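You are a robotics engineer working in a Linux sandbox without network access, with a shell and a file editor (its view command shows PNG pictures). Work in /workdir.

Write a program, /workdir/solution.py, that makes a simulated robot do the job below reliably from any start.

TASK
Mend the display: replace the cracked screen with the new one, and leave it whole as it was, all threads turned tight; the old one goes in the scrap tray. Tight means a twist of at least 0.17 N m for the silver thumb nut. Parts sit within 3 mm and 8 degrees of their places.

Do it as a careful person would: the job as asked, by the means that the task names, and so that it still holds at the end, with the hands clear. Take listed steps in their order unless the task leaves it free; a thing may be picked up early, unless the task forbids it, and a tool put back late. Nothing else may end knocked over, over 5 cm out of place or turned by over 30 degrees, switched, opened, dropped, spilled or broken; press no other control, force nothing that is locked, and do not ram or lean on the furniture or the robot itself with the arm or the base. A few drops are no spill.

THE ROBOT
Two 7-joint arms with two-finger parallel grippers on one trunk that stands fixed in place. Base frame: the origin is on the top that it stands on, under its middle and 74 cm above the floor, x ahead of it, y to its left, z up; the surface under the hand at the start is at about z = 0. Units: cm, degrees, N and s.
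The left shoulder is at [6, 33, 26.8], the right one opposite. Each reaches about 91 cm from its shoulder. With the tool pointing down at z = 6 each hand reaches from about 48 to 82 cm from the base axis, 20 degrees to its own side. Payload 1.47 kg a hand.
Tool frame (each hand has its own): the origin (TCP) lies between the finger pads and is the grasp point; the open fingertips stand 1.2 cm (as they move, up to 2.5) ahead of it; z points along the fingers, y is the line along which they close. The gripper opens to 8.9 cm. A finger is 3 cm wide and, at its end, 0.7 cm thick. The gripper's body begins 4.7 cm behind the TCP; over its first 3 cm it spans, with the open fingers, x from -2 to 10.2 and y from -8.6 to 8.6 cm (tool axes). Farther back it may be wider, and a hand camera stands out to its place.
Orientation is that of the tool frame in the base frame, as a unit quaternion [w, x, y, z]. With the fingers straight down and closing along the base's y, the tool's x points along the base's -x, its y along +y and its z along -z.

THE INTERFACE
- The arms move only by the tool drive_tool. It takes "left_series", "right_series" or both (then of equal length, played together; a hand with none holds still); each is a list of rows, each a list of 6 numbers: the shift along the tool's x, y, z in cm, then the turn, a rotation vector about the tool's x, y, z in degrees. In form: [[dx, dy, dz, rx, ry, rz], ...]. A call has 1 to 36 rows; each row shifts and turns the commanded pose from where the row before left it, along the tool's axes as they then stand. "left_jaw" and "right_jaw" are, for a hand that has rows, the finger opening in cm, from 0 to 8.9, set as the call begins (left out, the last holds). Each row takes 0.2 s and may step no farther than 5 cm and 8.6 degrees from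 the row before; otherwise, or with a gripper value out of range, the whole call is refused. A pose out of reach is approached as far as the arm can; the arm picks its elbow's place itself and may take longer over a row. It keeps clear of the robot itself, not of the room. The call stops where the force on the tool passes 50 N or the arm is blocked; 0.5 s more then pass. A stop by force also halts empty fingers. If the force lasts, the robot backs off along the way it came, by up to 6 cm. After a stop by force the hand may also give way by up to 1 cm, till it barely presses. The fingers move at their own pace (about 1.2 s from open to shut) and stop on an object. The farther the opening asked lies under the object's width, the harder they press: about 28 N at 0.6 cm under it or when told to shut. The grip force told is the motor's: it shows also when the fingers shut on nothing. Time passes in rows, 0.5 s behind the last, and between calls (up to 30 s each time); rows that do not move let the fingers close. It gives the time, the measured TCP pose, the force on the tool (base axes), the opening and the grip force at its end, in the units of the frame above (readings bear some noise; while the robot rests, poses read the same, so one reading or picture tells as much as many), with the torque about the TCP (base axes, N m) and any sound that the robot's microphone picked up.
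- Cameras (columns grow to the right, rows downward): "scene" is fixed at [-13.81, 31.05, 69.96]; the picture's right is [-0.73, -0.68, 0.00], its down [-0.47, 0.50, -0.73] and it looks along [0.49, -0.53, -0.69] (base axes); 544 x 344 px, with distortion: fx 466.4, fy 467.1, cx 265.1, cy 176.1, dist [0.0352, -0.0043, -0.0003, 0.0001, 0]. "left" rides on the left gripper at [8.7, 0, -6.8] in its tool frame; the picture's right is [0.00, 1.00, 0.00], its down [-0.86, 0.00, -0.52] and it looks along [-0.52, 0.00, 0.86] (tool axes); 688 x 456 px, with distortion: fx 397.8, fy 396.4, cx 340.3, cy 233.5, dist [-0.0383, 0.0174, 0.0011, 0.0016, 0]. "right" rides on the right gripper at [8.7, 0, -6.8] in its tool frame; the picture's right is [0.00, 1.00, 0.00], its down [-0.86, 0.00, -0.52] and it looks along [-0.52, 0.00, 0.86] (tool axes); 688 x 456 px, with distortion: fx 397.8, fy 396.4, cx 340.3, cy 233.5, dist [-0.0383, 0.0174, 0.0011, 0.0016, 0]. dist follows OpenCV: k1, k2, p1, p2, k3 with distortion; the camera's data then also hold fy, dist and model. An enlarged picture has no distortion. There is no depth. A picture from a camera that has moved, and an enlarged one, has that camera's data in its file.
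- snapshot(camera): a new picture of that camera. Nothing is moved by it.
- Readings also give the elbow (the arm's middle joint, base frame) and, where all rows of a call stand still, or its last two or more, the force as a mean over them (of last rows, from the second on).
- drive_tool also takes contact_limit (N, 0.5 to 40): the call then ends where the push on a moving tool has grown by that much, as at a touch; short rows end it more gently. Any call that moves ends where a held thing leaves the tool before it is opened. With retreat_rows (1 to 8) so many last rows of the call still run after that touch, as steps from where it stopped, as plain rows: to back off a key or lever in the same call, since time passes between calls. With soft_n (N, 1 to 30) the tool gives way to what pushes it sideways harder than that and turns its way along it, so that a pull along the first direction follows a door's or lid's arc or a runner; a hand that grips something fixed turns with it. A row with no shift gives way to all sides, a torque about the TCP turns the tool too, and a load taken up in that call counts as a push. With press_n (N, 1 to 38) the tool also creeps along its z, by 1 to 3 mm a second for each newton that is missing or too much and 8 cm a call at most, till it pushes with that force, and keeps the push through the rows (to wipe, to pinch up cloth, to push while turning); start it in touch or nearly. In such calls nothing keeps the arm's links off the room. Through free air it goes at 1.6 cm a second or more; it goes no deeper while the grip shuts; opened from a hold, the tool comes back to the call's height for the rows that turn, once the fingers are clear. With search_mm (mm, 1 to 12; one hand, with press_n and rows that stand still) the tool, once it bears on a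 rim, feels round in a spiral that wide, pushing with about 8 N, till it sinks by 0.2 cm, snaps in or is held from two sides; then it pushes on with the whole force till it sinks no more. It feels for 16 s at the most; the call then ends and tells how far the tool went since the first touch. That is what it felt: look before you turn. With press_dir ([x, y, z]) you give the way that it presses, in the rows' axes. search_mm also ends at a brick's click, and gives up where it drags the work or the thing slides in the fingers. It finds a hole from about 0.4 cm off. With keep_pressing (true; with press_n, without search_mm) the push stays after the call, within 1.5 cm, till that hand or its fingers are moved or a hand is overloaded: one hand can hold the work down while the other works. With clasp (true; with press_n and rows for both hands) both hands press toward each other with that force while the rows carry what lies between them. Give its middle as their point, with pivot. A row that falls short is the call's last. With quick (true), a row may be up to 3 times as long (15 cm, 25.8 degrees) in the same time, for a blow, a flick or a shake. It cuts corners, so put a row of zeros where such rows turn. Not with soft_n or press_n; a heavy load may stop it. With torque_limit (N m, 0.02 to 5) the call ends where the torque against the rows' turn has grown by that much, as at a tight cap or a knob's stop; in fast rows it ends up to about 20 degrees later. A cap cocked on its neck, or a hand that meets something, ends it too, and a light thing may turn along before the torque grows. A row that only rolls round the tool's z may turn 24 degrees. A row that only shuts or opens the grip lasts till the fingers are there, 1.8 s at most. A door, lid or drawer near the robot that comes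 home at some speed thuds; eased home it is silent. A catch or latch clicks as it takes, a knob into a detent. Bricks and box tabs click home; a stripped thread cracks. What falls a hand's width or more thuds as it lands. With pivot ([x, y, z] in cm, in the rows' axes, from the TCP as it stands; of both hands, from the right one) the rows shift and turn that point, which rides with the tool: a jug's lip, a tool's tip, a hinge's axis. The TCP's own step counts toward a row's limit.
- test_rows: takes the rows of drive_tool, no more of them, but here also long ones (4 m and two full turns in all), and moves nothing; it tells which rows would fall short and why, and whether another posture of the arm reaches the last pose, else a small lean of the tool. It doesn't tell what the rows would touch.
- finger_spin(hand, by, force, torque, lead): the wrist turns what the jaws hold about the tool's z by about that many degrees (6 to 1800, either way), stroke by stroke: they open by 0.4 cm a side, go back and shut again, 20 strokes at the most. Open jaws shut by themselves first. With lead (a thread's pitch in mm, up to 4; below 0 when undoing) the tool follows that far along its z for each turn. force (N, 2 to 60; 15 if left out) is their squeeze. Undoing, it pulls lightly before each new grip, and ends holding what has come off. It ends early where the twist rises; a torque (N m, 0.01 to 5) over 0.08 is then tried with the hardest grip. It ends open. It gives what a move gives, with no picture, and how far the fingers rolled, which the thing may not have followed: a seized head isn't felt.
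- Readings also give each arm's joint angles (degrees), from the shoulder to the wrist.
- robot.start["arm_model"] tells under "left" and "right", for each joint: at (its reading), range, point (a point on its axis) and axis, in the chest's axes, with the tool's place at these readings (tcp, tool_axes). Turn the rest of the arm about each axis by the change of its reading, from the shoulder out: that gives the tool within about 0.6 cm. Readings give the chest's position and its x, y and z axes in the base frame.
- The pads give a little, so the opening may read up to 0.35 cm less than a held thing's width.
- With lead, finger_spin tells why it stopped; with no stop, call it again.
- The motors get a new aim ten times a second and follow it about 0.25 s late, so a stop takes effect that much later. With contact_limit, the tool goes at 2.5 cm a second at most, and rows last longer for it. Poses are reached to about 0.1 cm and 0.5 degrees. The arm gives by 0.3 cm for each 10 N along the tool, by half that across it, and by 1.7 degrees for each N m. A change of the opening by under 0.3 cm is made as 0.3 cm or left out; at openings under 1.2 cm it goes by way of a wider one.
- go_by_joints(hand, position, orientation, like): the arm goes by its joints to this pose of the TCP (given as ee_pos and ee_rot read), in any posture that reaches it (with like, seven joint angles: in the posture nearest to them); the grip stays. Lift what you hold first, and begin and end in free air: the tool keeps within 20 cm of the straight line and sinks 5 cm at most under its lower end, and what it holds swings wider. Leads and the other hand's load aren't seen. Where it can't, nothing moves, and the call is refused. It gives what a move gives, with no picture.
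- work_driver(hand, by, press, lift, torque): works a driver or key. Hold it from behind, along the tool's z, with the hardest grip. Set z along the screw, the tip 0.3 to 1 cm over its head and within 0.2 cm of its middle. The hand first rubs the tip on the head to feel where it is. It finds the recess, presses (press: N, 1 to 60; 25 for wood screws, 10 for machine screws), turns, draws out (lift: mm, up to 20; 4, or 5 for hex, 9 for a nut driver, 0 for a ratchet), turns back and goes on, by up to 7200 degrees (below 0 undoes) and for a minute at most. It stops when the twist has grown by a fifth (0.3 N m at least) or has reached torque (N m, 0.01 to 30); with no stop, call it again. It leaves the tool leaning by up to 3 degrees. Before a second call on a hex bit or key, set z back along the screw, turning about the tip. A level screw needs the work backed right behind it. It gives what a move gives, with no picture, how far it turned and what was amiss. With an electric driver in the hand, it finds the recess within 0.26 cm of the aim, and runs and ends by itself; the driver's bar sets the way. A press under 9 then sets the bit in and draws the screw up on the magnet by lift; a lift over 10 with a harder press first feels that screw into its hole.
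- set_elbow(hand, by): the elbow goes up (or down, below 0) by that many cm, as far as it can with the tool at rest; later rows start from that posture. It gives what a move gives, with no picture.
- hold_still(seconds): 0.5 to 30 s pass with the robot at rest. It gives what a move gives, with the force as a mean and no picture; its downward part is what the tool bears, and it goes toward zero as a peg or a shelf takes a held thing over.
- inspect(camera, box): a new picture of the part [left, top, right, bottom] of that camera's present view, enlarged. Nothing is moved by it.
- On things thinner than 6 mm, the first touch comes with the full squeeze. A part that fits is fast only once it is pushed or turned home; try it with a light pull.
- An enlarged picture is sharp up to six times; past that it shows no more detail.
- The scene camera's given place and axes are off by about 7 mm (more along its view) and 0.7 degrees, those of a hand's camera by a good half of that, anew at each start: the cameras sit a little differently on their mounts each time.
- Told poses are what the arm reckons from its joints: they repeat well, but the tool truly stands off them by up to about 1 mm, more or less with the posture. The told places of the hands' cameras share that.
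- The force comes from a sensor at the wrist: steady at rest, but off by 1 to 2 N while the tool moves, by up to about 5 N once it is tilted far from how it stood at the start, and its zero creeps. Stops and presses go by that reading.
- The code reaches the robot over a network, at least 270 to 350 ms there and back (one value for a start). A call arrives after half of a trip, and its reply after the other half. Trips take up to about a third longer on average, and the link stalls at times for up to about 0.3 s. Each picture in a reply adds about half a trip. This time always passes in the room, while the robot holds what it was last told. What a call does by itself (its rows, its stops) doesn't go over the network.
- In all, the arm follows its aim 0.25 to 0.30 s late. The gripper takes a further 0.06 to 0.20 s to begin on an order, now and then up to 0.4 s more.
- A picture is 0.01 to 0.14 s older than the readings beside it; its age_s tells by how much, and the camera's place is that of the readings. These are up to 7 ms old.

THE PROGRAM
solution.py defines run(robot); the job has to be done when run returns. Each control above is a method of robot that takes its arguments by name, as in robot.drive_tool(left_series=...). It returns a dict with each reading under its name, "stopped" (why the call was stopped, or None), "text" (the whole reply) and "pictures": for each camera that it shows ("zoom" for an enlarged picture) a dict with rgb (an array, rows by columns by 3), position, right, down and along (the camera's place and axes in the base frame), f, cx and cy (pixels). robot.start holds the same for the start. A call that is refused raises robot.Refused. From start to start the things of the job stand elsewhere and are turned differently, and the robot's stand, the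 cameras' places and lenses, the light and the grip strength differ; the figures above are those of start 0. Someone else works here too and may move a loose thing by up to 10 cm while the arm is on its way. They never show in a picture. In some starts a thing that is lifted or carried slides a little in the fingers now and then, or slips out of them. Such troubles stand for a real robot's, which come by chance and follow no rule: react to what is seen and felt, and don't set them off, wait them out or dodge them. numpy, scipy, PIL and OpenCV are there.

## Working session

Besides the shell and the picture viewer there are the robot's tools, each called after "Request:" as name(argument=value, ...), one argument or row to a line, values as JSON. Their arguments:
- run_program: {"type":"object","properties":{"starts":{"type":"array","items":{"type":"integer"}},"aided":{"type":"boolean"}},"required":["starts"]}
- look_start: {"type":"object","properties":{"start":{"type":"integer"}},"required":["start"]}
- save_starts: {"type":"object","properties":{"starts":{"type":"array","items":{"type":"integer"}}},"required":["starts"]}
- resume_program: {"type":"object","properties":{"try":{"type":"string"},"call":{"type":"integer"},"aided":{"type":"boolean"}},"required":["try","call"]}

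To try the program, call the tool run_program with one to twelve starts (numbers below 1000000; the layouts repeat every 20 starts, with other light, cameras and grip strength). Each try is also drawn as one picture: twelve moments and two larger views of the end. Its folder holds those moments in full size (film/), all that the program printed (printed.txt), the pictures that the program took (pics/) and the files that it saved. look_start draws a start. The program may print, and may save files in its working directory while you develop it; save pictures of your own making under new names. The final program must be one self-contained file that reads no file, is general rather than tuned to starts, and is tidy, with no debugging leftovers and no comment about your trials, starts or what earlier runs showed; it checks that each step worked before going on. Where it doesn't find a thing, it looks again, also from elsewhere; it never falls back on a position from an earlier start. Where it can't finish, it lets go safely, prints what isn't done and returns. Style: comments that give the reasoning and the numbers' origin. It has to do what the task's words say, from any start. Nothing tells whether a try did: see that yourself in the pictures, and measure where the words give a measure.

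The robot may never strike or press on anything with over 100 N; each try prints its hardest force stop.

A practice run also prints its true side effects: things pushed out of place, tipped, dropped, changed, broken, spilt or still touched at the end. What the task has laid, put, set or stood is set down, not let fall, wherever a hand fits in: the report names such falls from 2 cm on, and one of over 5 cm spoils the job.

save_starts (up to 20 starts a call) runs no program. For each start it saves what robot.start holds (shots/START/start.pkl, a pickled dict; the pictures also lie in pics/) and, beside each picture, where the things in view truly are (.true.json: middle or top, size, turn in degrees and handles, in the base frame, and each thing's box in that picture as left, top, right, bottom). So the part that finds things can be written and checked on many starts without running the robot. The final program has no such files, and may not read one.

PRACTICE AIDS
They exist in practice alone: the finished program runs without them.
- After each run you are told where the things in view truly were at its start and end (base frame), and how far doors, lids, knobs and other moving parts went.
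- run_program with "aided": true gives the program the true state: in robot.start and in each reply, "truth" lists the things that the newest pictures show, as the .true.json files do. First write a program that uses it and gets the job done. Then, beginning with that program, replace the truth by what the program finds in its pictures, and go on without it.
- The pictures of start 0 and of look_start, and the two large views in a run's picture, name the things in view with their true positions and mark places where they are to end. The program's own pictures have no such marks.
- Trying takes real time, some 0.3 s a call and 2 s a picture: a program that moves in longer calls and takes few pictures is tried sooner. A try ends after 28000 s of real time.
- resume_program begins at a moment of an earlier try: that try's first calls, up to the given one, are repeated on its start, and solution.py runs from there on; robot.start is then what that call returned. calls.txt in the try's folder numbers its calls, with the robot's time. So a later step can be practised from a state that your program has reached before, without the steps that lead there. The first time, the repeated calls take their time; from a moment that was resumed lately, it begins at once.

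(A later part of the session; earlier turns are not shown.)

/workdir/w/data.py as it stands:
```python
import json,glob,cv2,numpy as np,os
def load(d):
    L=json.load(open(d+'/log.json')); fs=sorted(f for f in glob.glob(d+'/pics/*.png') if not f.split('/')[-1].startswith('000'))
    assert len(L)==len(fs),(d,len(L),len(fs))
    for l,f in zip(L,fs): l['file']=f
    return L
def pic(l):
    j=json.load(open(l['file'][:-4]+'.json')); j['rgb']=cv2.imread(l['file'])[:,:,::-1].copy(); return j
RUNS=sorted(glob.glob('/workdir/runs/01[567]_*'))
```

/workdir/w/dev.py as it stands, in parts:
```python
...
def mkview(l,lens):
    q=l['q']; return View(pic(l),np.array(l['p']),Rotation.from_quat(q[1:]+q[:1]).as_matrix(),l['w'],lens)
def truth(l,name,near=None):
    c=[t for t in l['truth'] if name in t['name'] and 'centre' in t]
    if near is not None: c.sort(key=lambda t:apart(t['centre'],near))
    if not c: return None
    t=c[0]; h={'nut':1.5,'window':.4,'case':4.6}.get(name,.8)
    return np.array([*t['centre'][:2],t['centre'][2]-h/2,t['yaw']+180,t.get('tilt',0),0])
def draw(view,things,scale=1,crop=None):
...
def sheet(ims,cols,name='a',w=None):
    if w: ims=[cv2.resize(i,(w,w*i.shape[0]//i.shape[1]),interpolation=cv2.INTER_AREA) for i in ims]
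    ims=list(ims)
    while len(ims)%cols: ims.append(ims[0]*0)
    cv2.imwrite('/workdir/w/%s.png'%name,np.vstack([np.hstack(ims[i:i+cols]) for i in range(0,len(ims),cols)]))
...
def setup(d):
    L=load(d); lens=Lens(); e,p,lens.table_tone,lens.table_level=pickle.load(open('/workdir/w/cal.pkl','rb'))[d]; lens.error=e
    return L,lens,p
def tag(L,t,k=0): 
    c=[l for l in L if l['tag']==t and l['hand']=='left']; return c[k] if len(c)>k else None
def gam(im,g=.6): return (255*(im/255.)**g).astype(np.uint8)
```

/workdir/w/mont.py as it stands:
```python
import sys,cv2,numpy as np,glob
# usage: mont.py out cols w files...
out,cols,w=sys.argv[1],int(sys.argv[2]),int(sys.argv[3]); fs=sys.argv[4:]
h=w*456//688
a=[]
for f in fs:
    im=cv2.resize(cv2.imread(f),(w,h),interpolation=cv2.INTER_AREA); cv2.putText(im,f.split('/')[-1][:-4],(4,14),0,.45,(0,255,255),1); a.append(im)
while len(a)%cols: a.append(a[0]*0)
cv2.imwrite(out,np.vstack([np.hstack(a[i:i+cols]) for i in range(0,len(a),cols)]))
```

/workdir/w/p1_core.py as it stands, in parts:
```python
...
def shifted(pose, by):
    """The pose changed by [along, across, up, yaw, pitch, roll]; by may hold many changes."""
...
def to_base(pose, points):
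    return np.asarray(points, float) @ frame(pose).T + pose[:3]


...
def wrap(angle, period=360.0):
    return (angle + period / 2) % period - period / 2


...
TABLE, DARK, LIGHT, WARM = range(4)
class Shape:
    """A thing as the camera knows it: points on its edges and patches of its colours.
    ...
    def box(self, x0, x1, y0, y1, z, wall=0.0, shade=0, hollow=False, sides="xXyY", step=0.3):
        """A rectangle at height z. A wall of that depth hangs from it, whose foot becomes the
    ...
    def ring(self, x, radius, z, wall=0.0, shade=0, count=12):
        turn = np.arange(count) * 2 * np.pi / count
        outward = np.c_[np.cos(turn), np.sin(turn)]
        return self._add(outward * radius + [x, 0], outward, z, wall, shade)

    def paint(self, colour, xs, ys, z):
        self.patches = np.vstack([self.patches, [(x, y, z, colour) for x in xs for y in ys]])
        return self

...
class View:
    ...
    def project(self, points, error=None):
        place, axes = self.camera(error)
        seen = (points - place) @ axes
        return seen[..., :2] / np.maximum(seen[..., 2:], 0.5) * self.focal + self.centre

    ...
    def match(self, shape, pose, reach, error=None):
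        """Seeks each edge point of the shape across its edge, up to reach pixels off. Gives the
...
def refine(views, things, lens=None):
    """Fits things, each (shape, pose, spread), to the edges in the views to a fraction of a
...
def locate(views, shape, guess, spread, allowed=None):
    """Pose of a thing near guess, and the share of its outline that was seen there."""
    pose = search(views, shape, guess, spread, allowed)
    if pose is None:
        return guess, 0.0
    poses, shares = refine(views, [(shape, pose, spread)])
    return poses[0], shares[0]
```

View /workdir/w/a.png

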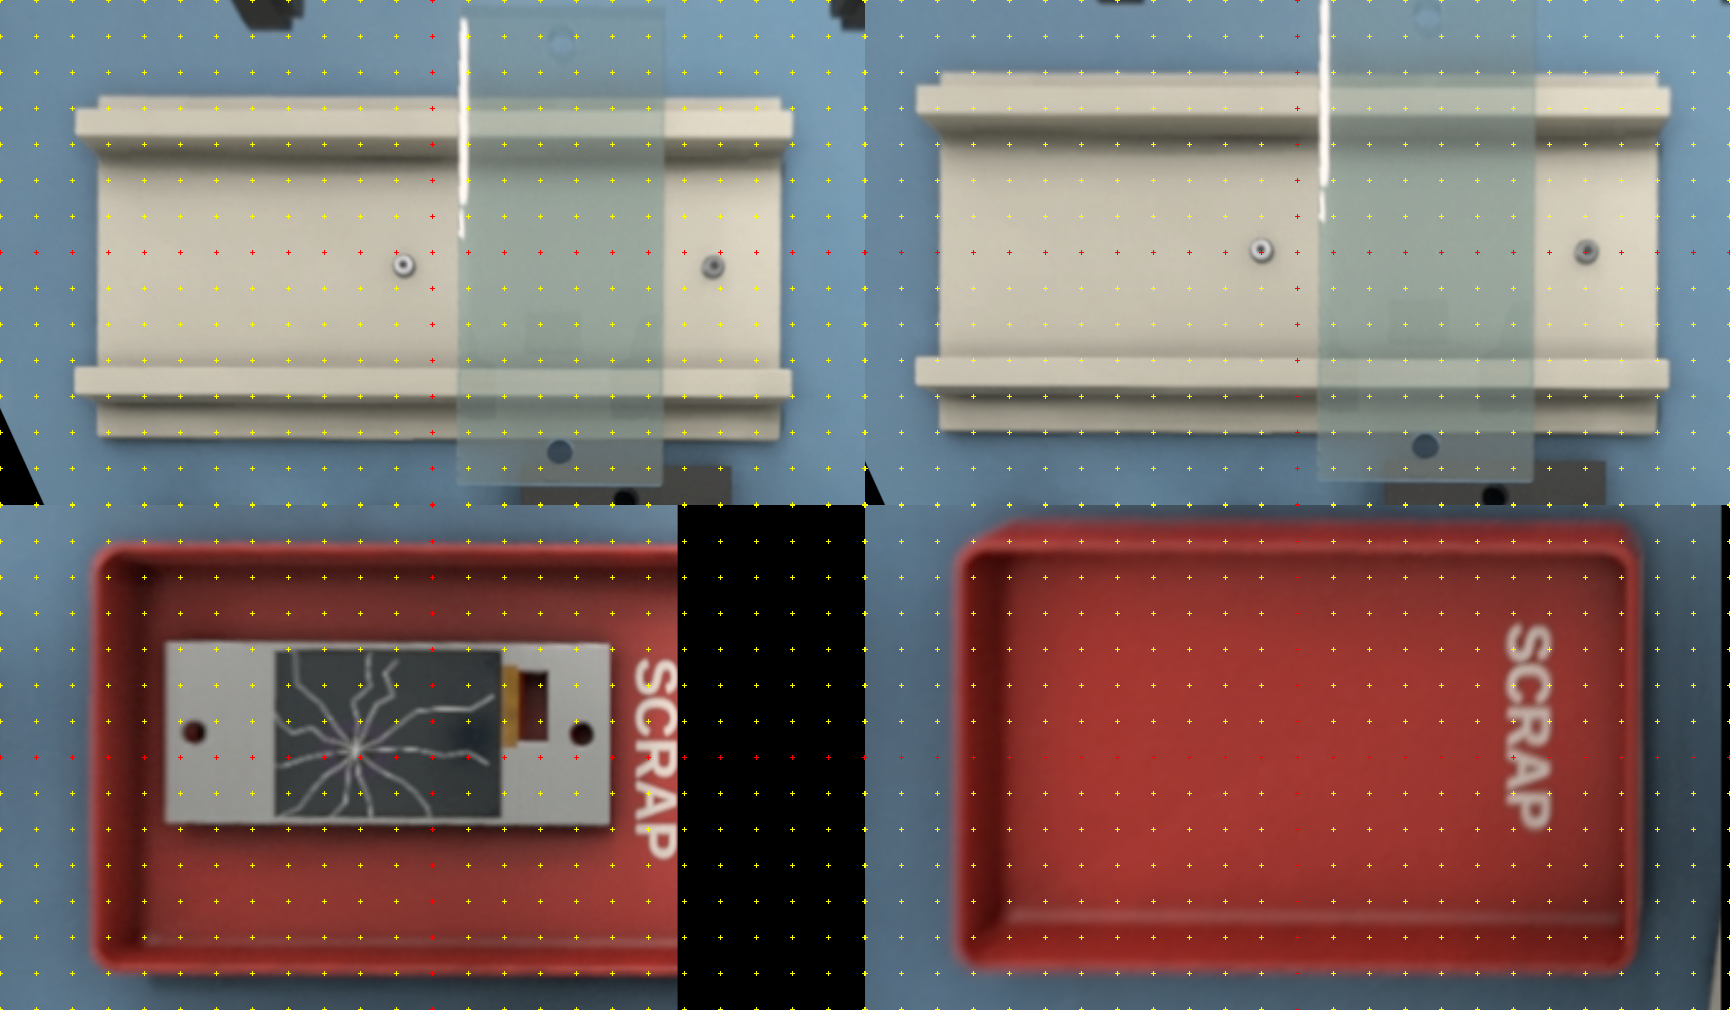

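```bash
cd /workdir/w; ls ../shots | head -30; ls ../shots/8 ../shots/8/pics; cat > t4.py <<'E'
import json,glob,numpy as np
for s in range(20):
    T={}
    for f in glob.glob(f'/workdir/shots/{s}/pics/*.true.json'):
        j=json.load(open(f)); j=j if isinstance(j,list) else j.get('things',j)
        for t in j:
            if 'centre' in t: T[t['name']]=t
    c=np.array(T['panel back case']['centre'][:2]); o=[]
    for n,t in T.items():
        if 'leaflet' in n:
            a=np.radians(t['yaw']); u=np.array([np.cos(a),np.sin(a)]); v=np.array([-u[1],u[0]]); m=np.array(t['centre'][:2])-c
            o=[(m+sx*u*t['size'][0]/2-v*t['size'][1]/2).round(1).tolist() for sx in (-1,1)]
    print(s,c,o,[(n,(np.array(t['centre'][:2])-c).round(0).tolist()) for n,t in T.items() if not any(k in n for k in ('leaflet','screen','nut','window','bezel','case','tray'))])
E
python t4.py
```

```text
0
1
10
11
12
13
14
15
16
17
18
19
2
3
4
5
6
7
8
9
../shots/8:
pics
start.pkl

../shots/8/pics:
000_left.json
000_left.png
000_left.true.json
000_right.json
000_right.png
000_right.true.json
000_scene.json
000_scene.png
000_scene.true.json
0 [ 28. -14.] [[23.8, 16.5], [20.2, -25.4]] [('yellow die spring', [8.0, 36.0]), ('black stop cap', [14.0, 43.0])]
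1 [ 23. -14.] [[20.2, 13.0], [15.1, -28.7]] [('black stop cap', [14.0, 36.0]), ('yellow die spring', [8.0, 36.0])]
2 [ 28. -19.] [[17.7, 15.2], [19.9, -26.8]] [('black stop cap', [14.0, 43.0]), ('yellow die spring', [8.0, 36.0]), ('pilot punch', [1.0, 35.0])]
3 [ 23. -14.] [[24.4, 13.2], [18.5, -28.4]] [('black stop cap', [14.0, 43.0]), ('yellow die spring', [8.0, 43.0]), ('pilot punch', [1.0, 35.0]), ('square punch', [1.0, 39.0])]
4 [ 23. -14.] [[24.9, 14.8], [20.5, -27.0]] [('black stop cap', [14.0, 43.0]), ('yellow die spring', [8.0, 43.0]), ('pilot punch', [1.0, 35.0]), ('square punch', [1.0, 39.0])]
5 [ 28. -24.] [[17.8, 31.3], [24.4, -10.2]] [('pilot punch', [1.0, 35.0]), ('yellow die spring', [8.0, 43.0]), ('black stop cap', [14.0, 43.0]), ('square punch', [1.0, 39.0])]
6 [ 23. -14.] [[20.5, 27.6], [16.1, -14.2]] [('black stop cap', [14.0, 36.0]), ('pilot punch', [1.0, 35.0])]
7 [ 23. -14.] [[18.0, 20.9], [24.6, -20.6]] [('black stop cap', [14.0, 36.0]), ('yellow die spring', [8.0, 36.0]), ('pilot punch', [1.0, 35.0])]
8 [ 23. -24.] [[17.0, 33.1], [14.8, -8.9]] [('black stop cap', [14.0, 43.0]), ('yellow die spring', [8.0, 43.0]), ('pilot punch', [1.0, 35.0]), ('square punch', [1.0, 39.0])]
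9 [ 23. -14.] [[18.3, 10.3], [15.4, -31.6]] [('black stop cap', [14.0, 36.0]), ('yellow die spring', [8.0, 36.0]), ('pilot punch', [1.0, 35.0]), ('square punch', [1.0, 39.0])]
10 [ 23. -19.] [[23.0, 21.8], [23.0, -20.2]] [('pilot punch', [1.0, 35.0])]
11 [ 28. -14.] [[22.0, 29.6], [17.6, -12.2]] [('black stop cap', [14.0, 43.0]), ('yellow die spring', [8.0, 36.0]), ('pilot punch', [1.0, 35.0]), ('steel dowel', [-4.0, 37.0])]
12 [ 23. -14.] [[22.4, 14.3], [22.4, -27.7]] [('black stop cap', [14.0, 36.0])]
13 [ 23. -14.] [[20.8, 31.5], [15.7, -10.2]] [('black stop cap', [14.0, 36.0]), ('yellow die spring', [8.0, 36.0]), ('pilot punch', [1.0, 35.0])]
14 [ 23. -14.] [[16.5, 23.9], [22.4, -17.7]] [('black stop cap', [14.0, 36.0])]
15 [ 28. -19.] [[17.0, 33.2], [16.3, -8.8]] [('black stop cap', [14.0, 36.0]), ('yellow die spring', [8.0, 43.0]), ('pilot punch', [1.0, 35.0]), ('square punch', [1.0, 39.0]), ('steel dowel', [-4.0, 37.0])]
16 [ 23. -14.] [[16.8, 16.1], [22.7, -25.5]] [('black stop cap', [14.0, 36.0]), ('yellow die spring', [8.0, 36.0])]
17 [ 23. -14.] [[18.6, 12.5], [15.0, -29.4]] [('black stop cap', [14.0, 36.0]), ('yellow die spring', [8.0, 36.0])]
18 [ 23. -14.] [[17.1, 30.9], [17.8, -11.1]] [('black stop cap', [14.0, 36.0]), ('yellow die spring', [8.0, 36.0])]
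19 [ 23. -14.] [[23.8, 11.7], [18.7, -30.0]] [('black stop cap', [14.0, 36.0]), ('yellow die spring', [8.0, 36.0])]
```

```bash
cd /workdir/w; python mont.py a.png 2 1000 ../shots/8/pics/000_scene.png ../shots/15/pics/000_scene.png ../shots/8/pics/000_left.png ../shots/14/pics/000_scene.png; cat ../shots/8/pics/000_scene.json; grep -o '"name": "display leaflet[^}]*' ../shots/8/pics/000_scene.true.json | head -2
```

```text
{"position": [-25.08, 25.33, 62.74], "right": [-0.7006, -0.7136, 0.0], "down": [-0.411, 0.4035, -0.8175], "along": [0.5833, -0.5727, -0.5759], "f": 441.3, "cx": 265.1, "cy": 176.1, "fy": 442.0, "dist": [0.0352, -0.0043, -0.0003, 0.0001, 0], "model": "radial", "age_s": 0.081}"name": "display leaflet", "centre": [48.5, -12.4, 13.3], "size": [42.0, 19.3, 26.5], "yaw": -93.0, "tilt": 0, "foot_top_z": [0.0, 26.5], "box": [9, 57, 254, 271]
```

View /workdir/w/a.png

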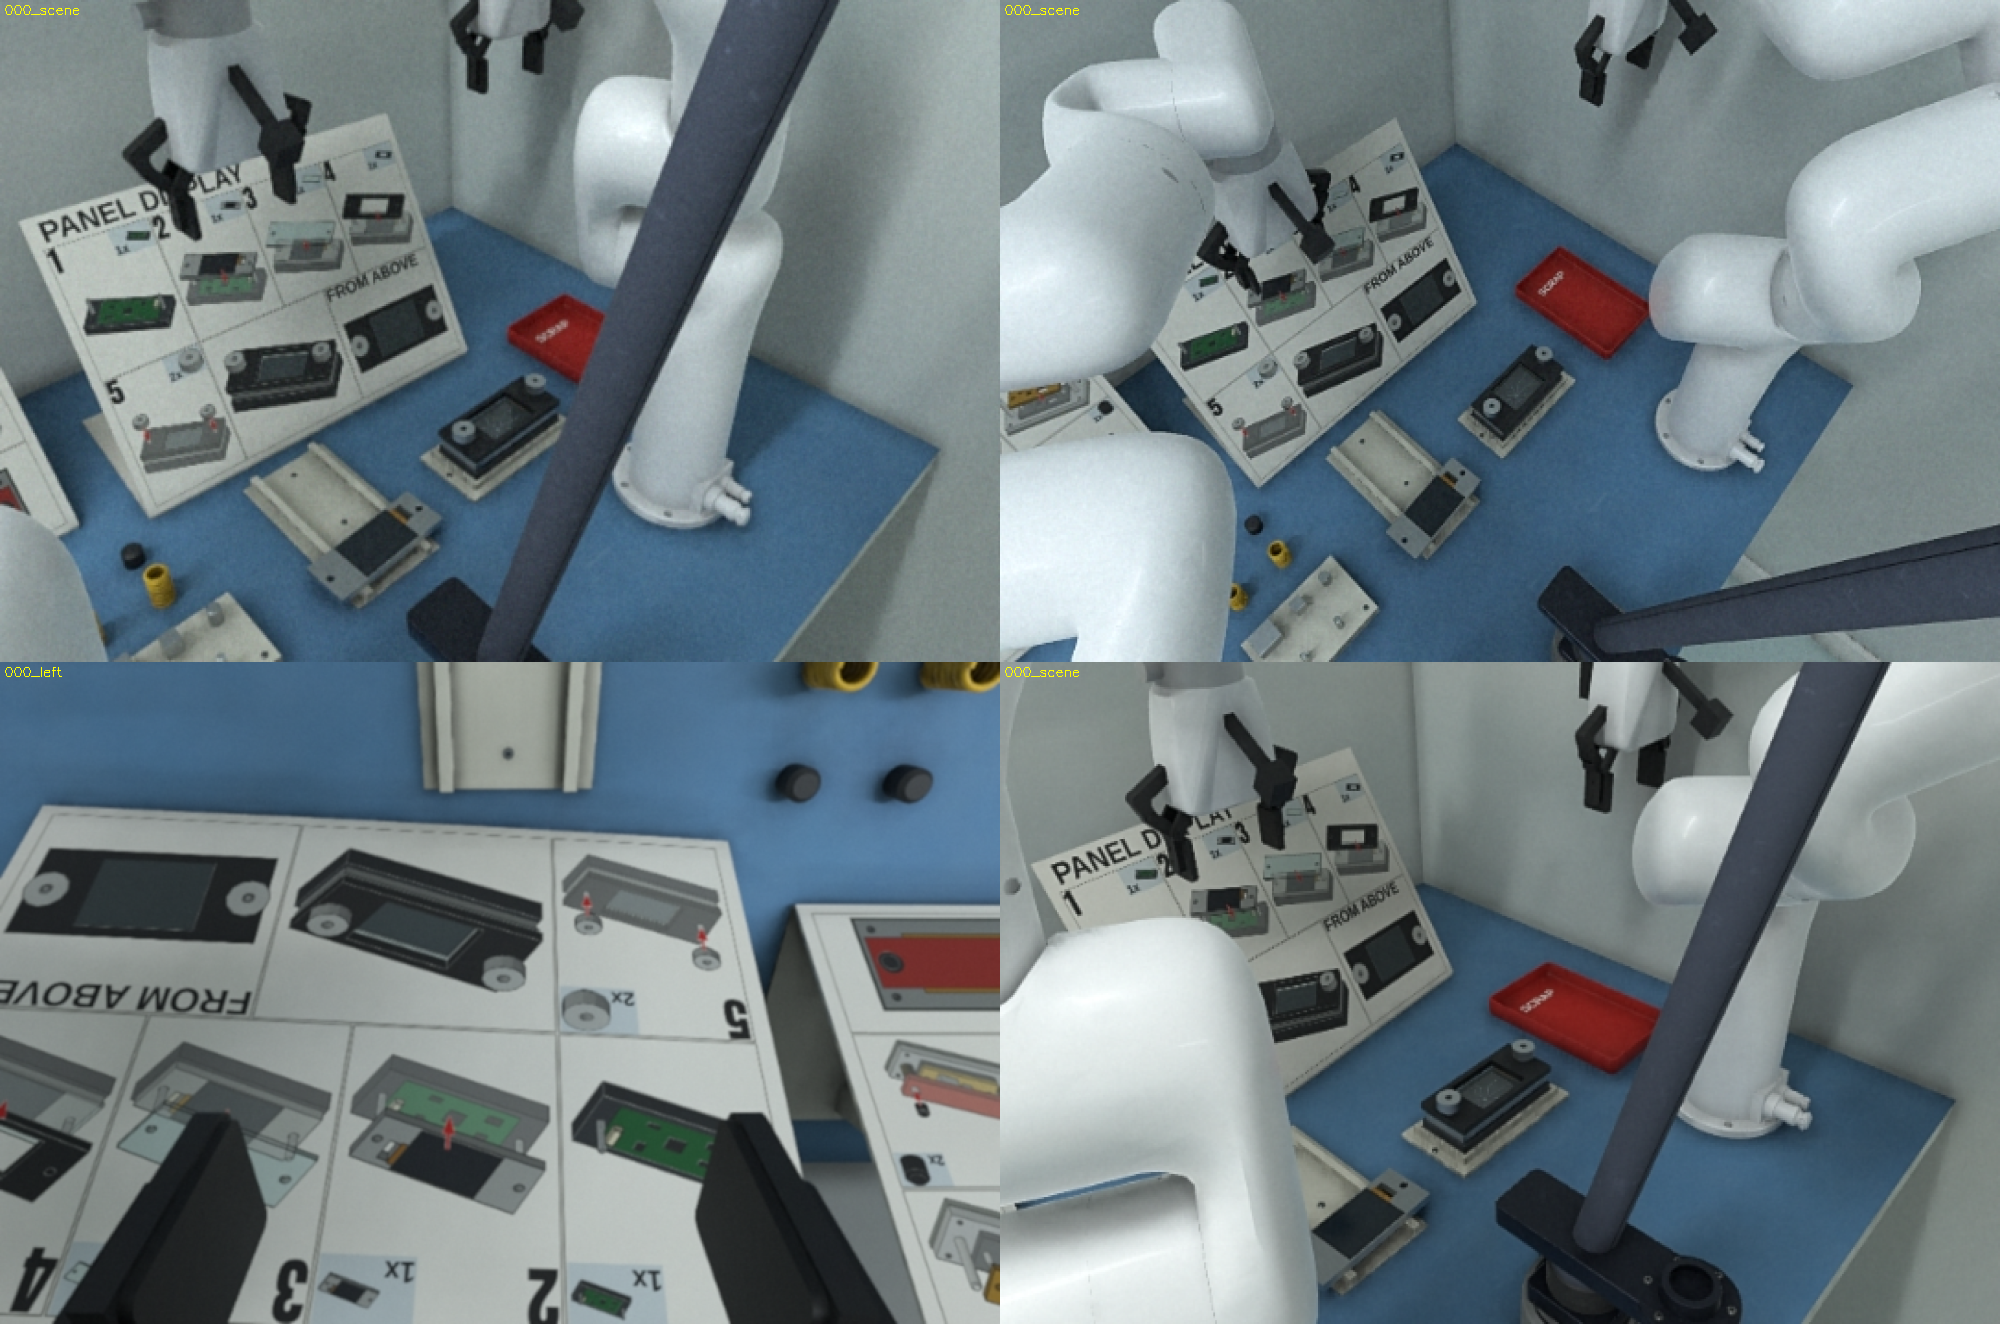

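```bash
cd /workdir/w; cat > p2_shapes.py <<'E'


# ---------------------------------------------------------------- the things
# Sizes in cm, measured on the things themselves in rectified pictures.

STUD_X, STUD_TOP = 5.6, 5.1


def nut_shape():
    # A twelve-sided nut, 2.4 across its corners and 2.32 across its flats.
    shape = Shape(2.32, 2.32, 1.5).ring(0, 1.185, 1.5, count=36).ring(0, 0.32, 1.5, shade=1)
    return shape.paint(LIGHT, (-0.6, 0.6), (-0.6, 0.6), 1.5)


def bezel_shape():
    shape = Shape(13.2, 6.0, 0.8).box(-6.6, 6.6, -3, 3, 0.8, wall=0.8, shade=1)
    shape.box(-3.2, 3.2, -2.3, 2.3, 0.8, wall=0.8, hollow=True)
    return shape.paint(DARK, (-6.1, -5, -3.8, 3.8, 5, 6.1), (-2.4, -1.5, 1.5, 2.4), 0.8)


def window_shape():
    shape = Shape(13.0, 5.6, 0.4).box(-6.5, 6.5, -2.8, 2.8, 0.4, wall=0.4, step=0.25)
    return shape.ring(-STUD_X, 0.35, 0.4).ring(STUD_X, 0.35, 0.4)


def screen_shape():
    # The slot for the board's plug and the orange flex beside it lie at the screen's -x end.
    shape = Shape(12.8, 5.2, 0.8).box(-6.4, 6.4, -2.6, 2.6, 0.8, wall=0.8)
    shape.box(-3.3, 3.3, -2.4, 2.4, 0.8, shade=1, sides="xX")
    shape.box(-4.6, -3.8, -1.8, 0.2, 0.8, shade=1, sides="x")
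    shape.ring(-STUD_X, 0.4, 0.8, count=8).ring(STUD_X, 0.4, 0.8, count=8)
    shape.paint(LIGHT, (-5.6, 4, 5.6), (-1.6, 1.6), 0.8).paint(DARK, (-2.5, 0), (-1.5, 1.5), 0.8)
    return shape.paint(WARM, (-3.53,), (-1.5, -1, -0.5, 0), 0.8)


def studs_shape():
    # Studs 0.6 thick with a tip of 0.4; only the 0.9 cm that stays clear of the bezel is used.
    shape = Shape(2 * STUD_X, 2 * STUD_X, STUD_TOP)
    for x in (-STUD_X, STUD_X):
        shape.ring(x, 0.2, STUD_TOP)
        for z in (4.4, 4.6, 4.8):
            shape.box(x - 0.05, x + 0.05, -0.3, 0.3, z, sides="yY")
    return shape


def closed_shape():
    """The display with both nuts on. Their tops are the sharpest marks on the bench."""
    shape = Shape(13.2, 6.0, 5.7)
    for x in (-STUD_X, STUD_X):
        shape.ring(x, 1.185, 5.7, count=36).paint(LIGHT, (x - 0.6, x + 0.6), (-0.5, 0.5), 5.7)
    shape.box(-3.2, 3.2, -2.3, 2.3, 4.2, step=0.8).paint(DARK, (-6, -4, 4, 6), (-2.3, 2.3), 4.2)
    return shape.paint(TABLE, (-11, 11), (-3, 3), 0).paint(TABLE, (-5, 5), (-8, 8), 0)


def rack_shape():
    shape = Shape(20, 10, 1.2).box(-10, 10, -5, 5, 0.3, wall=0.3, shade=-1, step=0.5)
    for y in (-3.6, 3.6):
        shape.box(-10, 10, y - 0.4, y + 0.4, 1.2, step=0.8)
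    return shape.paint(LIGHT, (-9.5, -2, 2, 6, 9), (-3.6, 0, 3.6), 0.8).paint(TABLE, (-1, 4, 9), (-7, 7), 0)


def tray_shape():
    shape = Shape(19, 12, 2.2).box(-9.5, 9.5, -6, 6, 2.2, wall=2.2, step=0.8)
    return shape.paint(WARM, (-9, -4, 4, 9), (-5.6, 5.6), 2.2)


NUT, BEZEL, WINDOW, SCREEN = nut_shape(), bezel_shape(), window_shape(), screen_shape()
STUDS, CLOSED, RACK, TRAY = studs_shape(), closed_shape(), rack_shape(), tray_shape()
E
cat > t5.py <<'E'
from dev import *
import sys
rng=np.random.default_rng(1)
def test(name,shape,t,k,spread,tn,show=0):
    E=[];Q=[];ims=[];T=time.time()
    for d in RUNS:
        L,lens,p=setup(d); l=tag(L,t,k)
        if l is None: continue
        g=truth(l,tn,l['p'])
        if g is None or g[4]>2: continue
        if tn=='case': g[2]=0
        if tn=='nut': g[3]=0
        v=mkview(l,lens); r,q=locate([v],shape,shifted(g,rng.uniform(-.6,.6,6)*spread),spread)
        e=r-g; e[3]=wrap(e[3]); 
        if tn!='nut':e[:2]-=(p-truth(L[0],'case'))[:2]*0
        E.append(e);Q.append(q); ims.append((q,draw(v,[(shape,r)])))
    E=np.array(E); print('%-18s n%d'%(t,len(E)),'mean',E.mean(0),'sd',E.std(0),'max',np.abs(E).max(0),'share %.2f %.2f'%(min(Q),np.median(Q)),'%.1fs'%((time.time()-T)/len(E)))
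    return min(ims,key=lambda a:a[0])[1]
S=np.array([1,1,0,8,0,0.]); N=np.array([1,1,0,0,0,0.]); C=np.array([.25,.25,0,2,0,0])
ims=[test(0,NUT,'nut on stud',0,N,'nut'),test(0,NUT,'nut high',0,N,'nut'),test(0,NUT,'nut low',0,N,'nut'),
test(0,BEZEL,'bezel high',0,S,'bezel'),test(0,BEZEL,'bezel high',1,S,'bezel'),test(0,BEZEL,'bezel low',1,S,'bezel'),
test(0,WINDOW,'window high',0,C,'window'),test(0,WINDOW,'window high',1,S,'window'),test(0,WINDOW,'window low',1,S,'window'),
test(0,SCREEN,'cracked high',0,S,'cracked'),test(0,SCREEN,'new high',0,S,'new'),test(0,SCREEN,'new low',0,S,'new')]
for t in ('new','window','bezel'): test(0,STUDS,'case before '+t,0,C,'case')
sheet(ims,3)
E
python t5.py
```

```text
nut on stud        n22 mean [0.01 0.03 0.   0.   0.   0.  ] sd [0.06 0.08 0.   0.   0.   0.  ] max [0.17 0.18 0.   0.   0.   0.  ] share 1.00 1.00 0.3s
nut high           n17 mean [ 0.01 -0.02  0.    0.    0.    0.  ] sd [0.07 0.09 0.   0.   0.   0.  ] max [0.14 0.14 0.   0.   0.   0.  ] share 1.00 1.00 0.2s
nut low            n17 mean [ 0.01 -0.03  0.    0.    0.    0.  ] sd [0.07 0.08 0.   0.   0.   0.  ] max [0.14 0.15 0.   0.   0.   0.  ] share 1.00 1.00 0.2s
bezel high         n22 mean [ 0.01 -0.    0.    0.09  0.    0.  ] sd [0.06 0.08 0.   0.31 0.   0.  ] max [0.12 0.21 0.   1.   0.   0.  ] share 0.70 0.75 0.2s
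bezel high         n18 mean [ 0.01 -0.01  0.   -0.1   0.    0.  ] sd [0.07 0.08 0.   0.22 0.   0.  ] max [0.19 0.14 0.   0.42 0.   0.  ] share 0.73 0.78 0.3s
bezel low          n18 mean [ 0.01 -0.02  0.   -0.13  0.    0.  ] sd [0.07 0.07 0.   0.23 0.   0.  ] max [0.19 0.13 0.   0.48 0.   0.  ] share 0.59 0.69 0.2s
window high        n22 mean [ 0.02 -0.02  0.   -0.05  0.    0.  ] sd [0.07 0.08 0.   0.37 0.   0.  ] max [0.17 0.13 0.   1.02 0.   0.  ] share 0.67 0.81 0.2s
window high        n18 mean [ 0.02 -0.03  0.   -0.19  0.    0.  ] sd [0.06 0.08 0.   0.21 0.   0.  ] max [0.15 0.14 0.   0.62 0.   0.  ] share 0.94 0.98 0.2s
window low         n18 mean [ 0.01 -0.02  0.   -0.17  0.    0.  ] sd [0.07 0.08 0.   0.22 0.   0.  ] max [0.15 0.15 0.   0.61 0.   0.  ] share 0.83 0.91 0.3s
cracked high       n22 mean [ 0.   -0.    0.   -0.04  0.    0.  ] sd [0.07 0.08 0.   0.27 0.   0.  ] max [0.16 0.18 0.   0.68 0.   0.  ] share 0.84 0.94 0.3s
new high           n20 mean [-0.01  0.01  0.   -0.15  0.    0.  ] sd [0.06 0.08 0.   0.2  0.   0.  ] max [0.14 0.16 0.   0.46 0.   0.  ] share 0.85 0.91 0.2s
new low            n20 mean [ 0.    0.    0.   -0.11  0.    0.  ] sd [0.07 0.09 0.   0.2  0.   0.  ] max [0.15 0.17 0.   0.43 0.   0.  ] share 0.73 0.83 0.3s
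case before new    n20 mean [ 0.01  0.03  0.   -0.07  0.    0.  ] sd [0.08 0.08 0.   0.21 0.   0.  ] max [0.21 0.2  0.   0.45 0.   0.  ] share 0.77 0.89 0.2s
case before window n18 mean [0.02 0.03 0.   0.03 0.   0.  ] sd [0.08 0.08 0.   0.26 0.   0.  ] max [0.17 0.17 0.   0.52 0.   0.  ] share 0.75 0.88 0.2s
case before bezel  n17 mean [ 0.03  0.02  0.   -0.01  0.    0.  ] sd [0.07 0.08 0.   0.18 0.   0.  ] max [0.21 0.18 0.   0.4  0.   0.  ] share 0.77 0.85 0.2s
```

View /workdir/w/a.png

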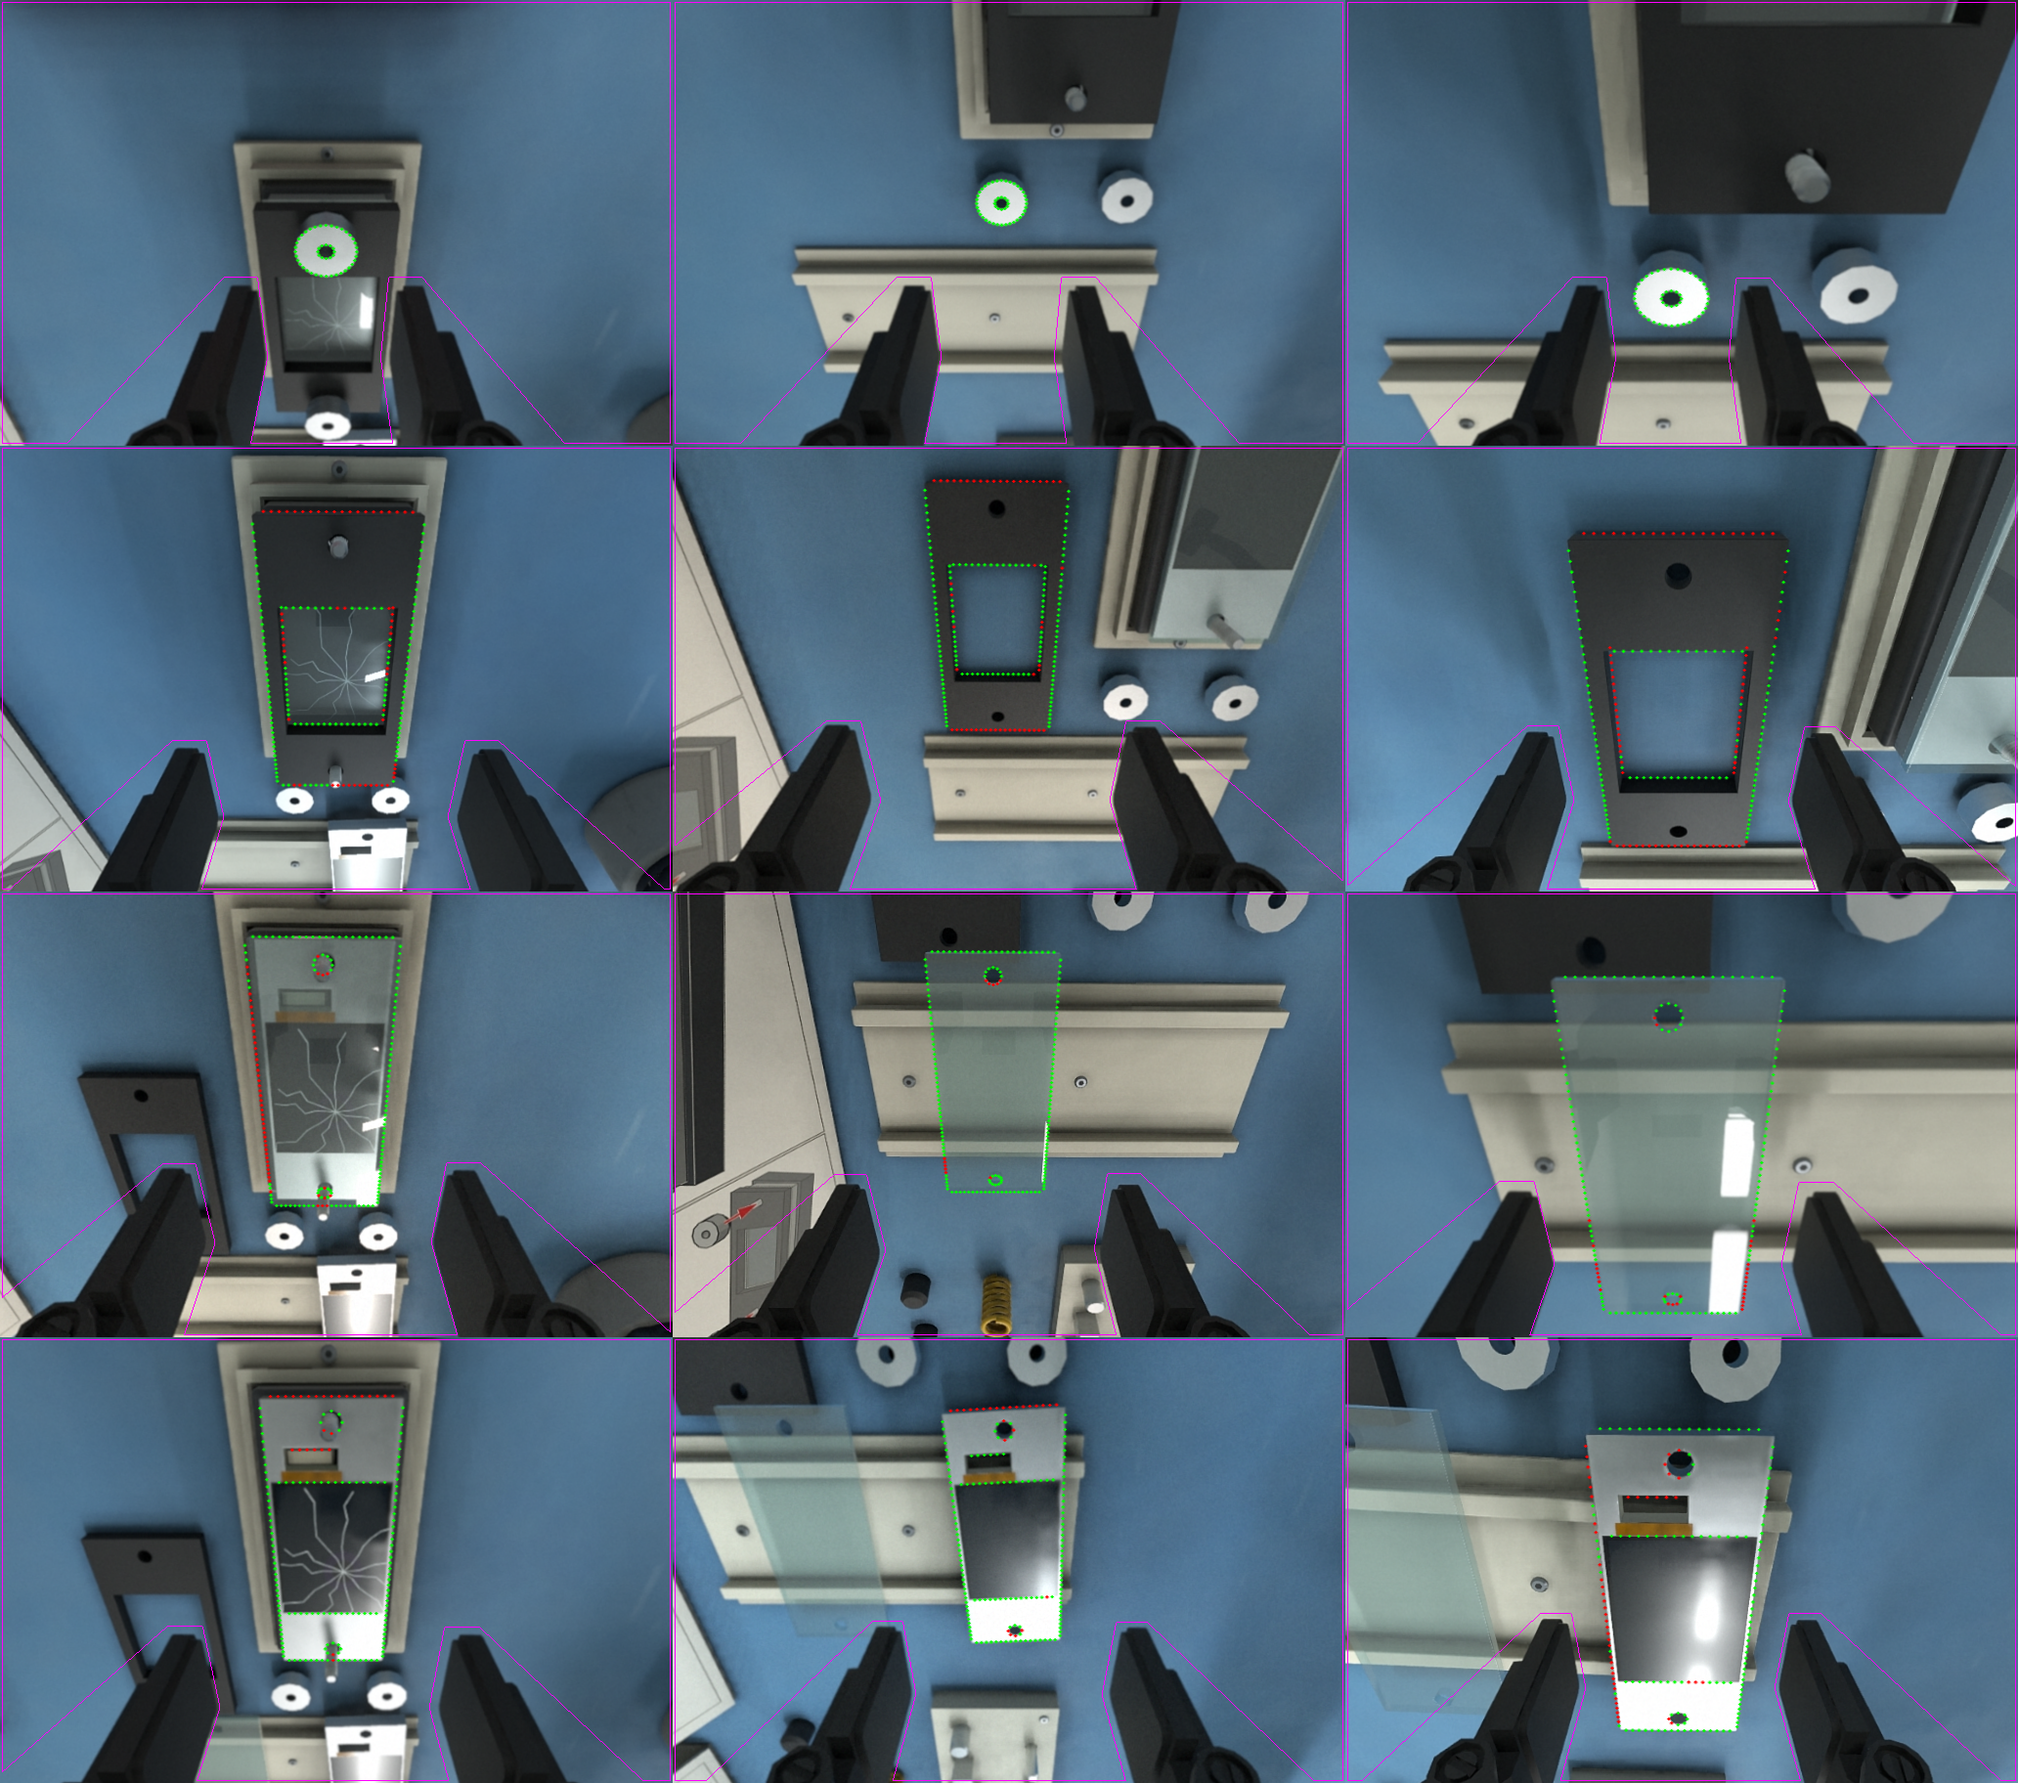

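```bash
cd /workdir/w; cat > t6.py <<'E'
from dev import *
def test(shape,t,k,tn,G):
    R={};Z=[]
    for d in RUNS[::2]:
        L,lens,p=setup(d); l=tag(L,t,k)
        if l is None: continue
        g=truth(l,tn,l['p'])
        if g is None or g[4]>2: continue
        v=mkview(l,lens); r,q=locate([v],shape,g,[.3,.3,0,2,0,0])
        v.smooth=cv2.GaussianBlur((v.rgb.clip(0)/128)**G*128,(0,0),.8)
        (r,),q=refine([v],[(shape,r,[.3,.3,0,2,0,0])])
        pts,seen,ac,w=v.match(shape,r,3); m=((seen-v.project(to_base(r,pts)))*ac).sum(1)
        for P,mm,ww in zip(pts,m,w):
            key=('x%.1f'%P[0] if round(abs(P[0]),2) in (6.6,6.5,6.4,3.2,3.3,4.6) else 'y%.1f'%P[1] if round(abs(P[1]),2) in (3,2.8,2.6,2.3) else 'ring%d'%np.sign(P[0]))
            if ww>0: R.setdefault(key,[]).append(mm)
        (r2,),_=refine([v],[(shape,r,[.3,.3,.5,2,3,0])]); Z.append([*(r2-r)[[1,2,4]],q[0]])
    print(t,k,G,' '.join('%s:%.2f'%(a,np.median(b)) for a,b in sorted(R.items())),'| dy dz pitch share',np.mean(Z,0),np.std(Z,0))
for a in [(BEZEL,'bezel high',1,'bezel'),(BEZEL,'bezel low',1,'bezel'),(WINDOW,'window low',1,'window'),(SCREEN,'new high',0,'new'),(SCREEN,'new low',0,'new')]:
    for G in (1,2.2): test(*a,G)
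E
python t6.py
```

```text
bezel high 1 1 x-3.2:-0.06 x-6.6:2.80 x3.2:-0.05 x6.6:0.11 y-2.3:-0.80 y-3.0:0.14 y2.3:-0.44 y3.0:0.34 | dy dz pitch share [-0.03  0.08  0.05  0.78] [0.01 0.02 0.09 0.03]
bezel high 1 2.2 x-3.2:0.03 x-6.6:1.20 x3.2:0.35 x6.6:0.22 y-2.3:-0.56 y-3.0:0.14 y2.3:-0.29 y3.0:0.53 | dy dz pitch share [-0.03  0.11 -0.22  0.74] [0.01 0.02 0.31 0.04]
bezel low 1 1 x-3.2:-0.11 x-6.6:0.15 x3.2:-0.59 x6.6:2.48 y-2.3:-1.69 y-3.0:0.08 y2.3:1.24 y3.0:0.44 | dy dz pitch share [ 0.01  0.03 -0.66  0.67] [0.01 0.02 0.24 0.04]
bezel low 1 2.2 x-3.2:-0.02 x-6.6:0.23 x3.2:-0.31 x6.6:2.34 y-2.3:-1.37 y-3.0:0.07 y2.3:1.66 y3.0:0.59 | dy dz pitch share [ 0.01  0.04 -0.78  0.62] [0.01 0.02 0.32 0.04]
window low 1 1 ring-1:0.34 ring1:0.36 x-6.5:0.00 x6.5:0.14 y-2.8:-0.19 y2.8:-0.23 | dy dz pitch share [ 0.01 -0.01 -0.15  0.9 ] [0.   0.01 0.08 0.04]
window low 1 2.2 ring-1:0.53 ring1:0.21 x-6.5:-0.02 x6.5:0.01 y-2.8:-0.12 y2.8:-0.21 | dy dz pitch share [ 0.01 -0.01 -0.14  0.94] [0.   0.01 0.09 0.04]
new high 0 1 ring-1:-1.02 ring1:-0.67 x-3.3:-0.08 x-4.6:1.04 x-6.4:-2.37 x3.3:-0.16 x6.4:0.12 y-2.6:-0.31 y2.6:-0.38 | dy dz pitch share [ 0.05 -0.1  -0.49  0.91] [0.01 0.02 0.1  0.04]
new high 0 2.2 ring-1:-0.59 ring1:-0.44 x-3.3:0.07 x-4.6:1.36 x-6.4:-2.91 x3.3:0.06 x6.4:0.08 y-2.6:-0.37 y2.6:-0.56 | dy dz pitch share [ 0.06 -0.13 -0.7   0.88] [0.01 0.02 0.1  0.02]
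new low 0 1 ring-1:-1.11 ring1:-0.71 x-3.3:-0.14 x-4.6:1.92 x-6.4:0.26 x3.3:-0.03 x6.4:0.45 y-2.6:-1.06 y2.6:-0.20 | dy dz pitch share [ 0.07 -0.08 -0.55  0.83] [0.02 0.02 0.19 0.05]
new low 0 2.2 ring-1:-0.81 ring1:-0.43 x-3.3:0.01 x-4.6:2.09 x-6.4:0.14 x3.3:0.14 x6.4:0.37 y-2.6:-1.48 y2.6:-0.10 | dy dz pitch share [ 0.09 -0.12 -0.68  0.78] [0.01 0.02 0.14 0.04]
```

```bash
cd /workdir/w; cat > t7.py <<'E'
from dev import *
ims=[]
L,lens,p=setup(RUNS[5])
for shape,t,k,tn in [(BEZEL,'bezel low',1,'bezel'),(SCREEN,'new low',0,'new')]:
    l=tag(L,t,k); v=mkview(l,lens); r,q=locate([v],shape,truth(l,tn),[.3,.3,0,2,0,0]); im=gam(draw(v,[(shape,r)],6),.7)
    for P in ([-6.3,-2.5,.8],[-3.3,-2.2,.8],[-3.3,2.2,.8],[6,2.3,.8]):
        u=(v.project(to_base(r,P))*6).astype(int); u=np.clip(u,200,[688*6-200,456*6-200]); ims.append(im[u[1]-200:u[1]+200,u[0]-200:u[0]+200])
sheet(ims,4)
E
python t7.py
```

```text
(no output)
```

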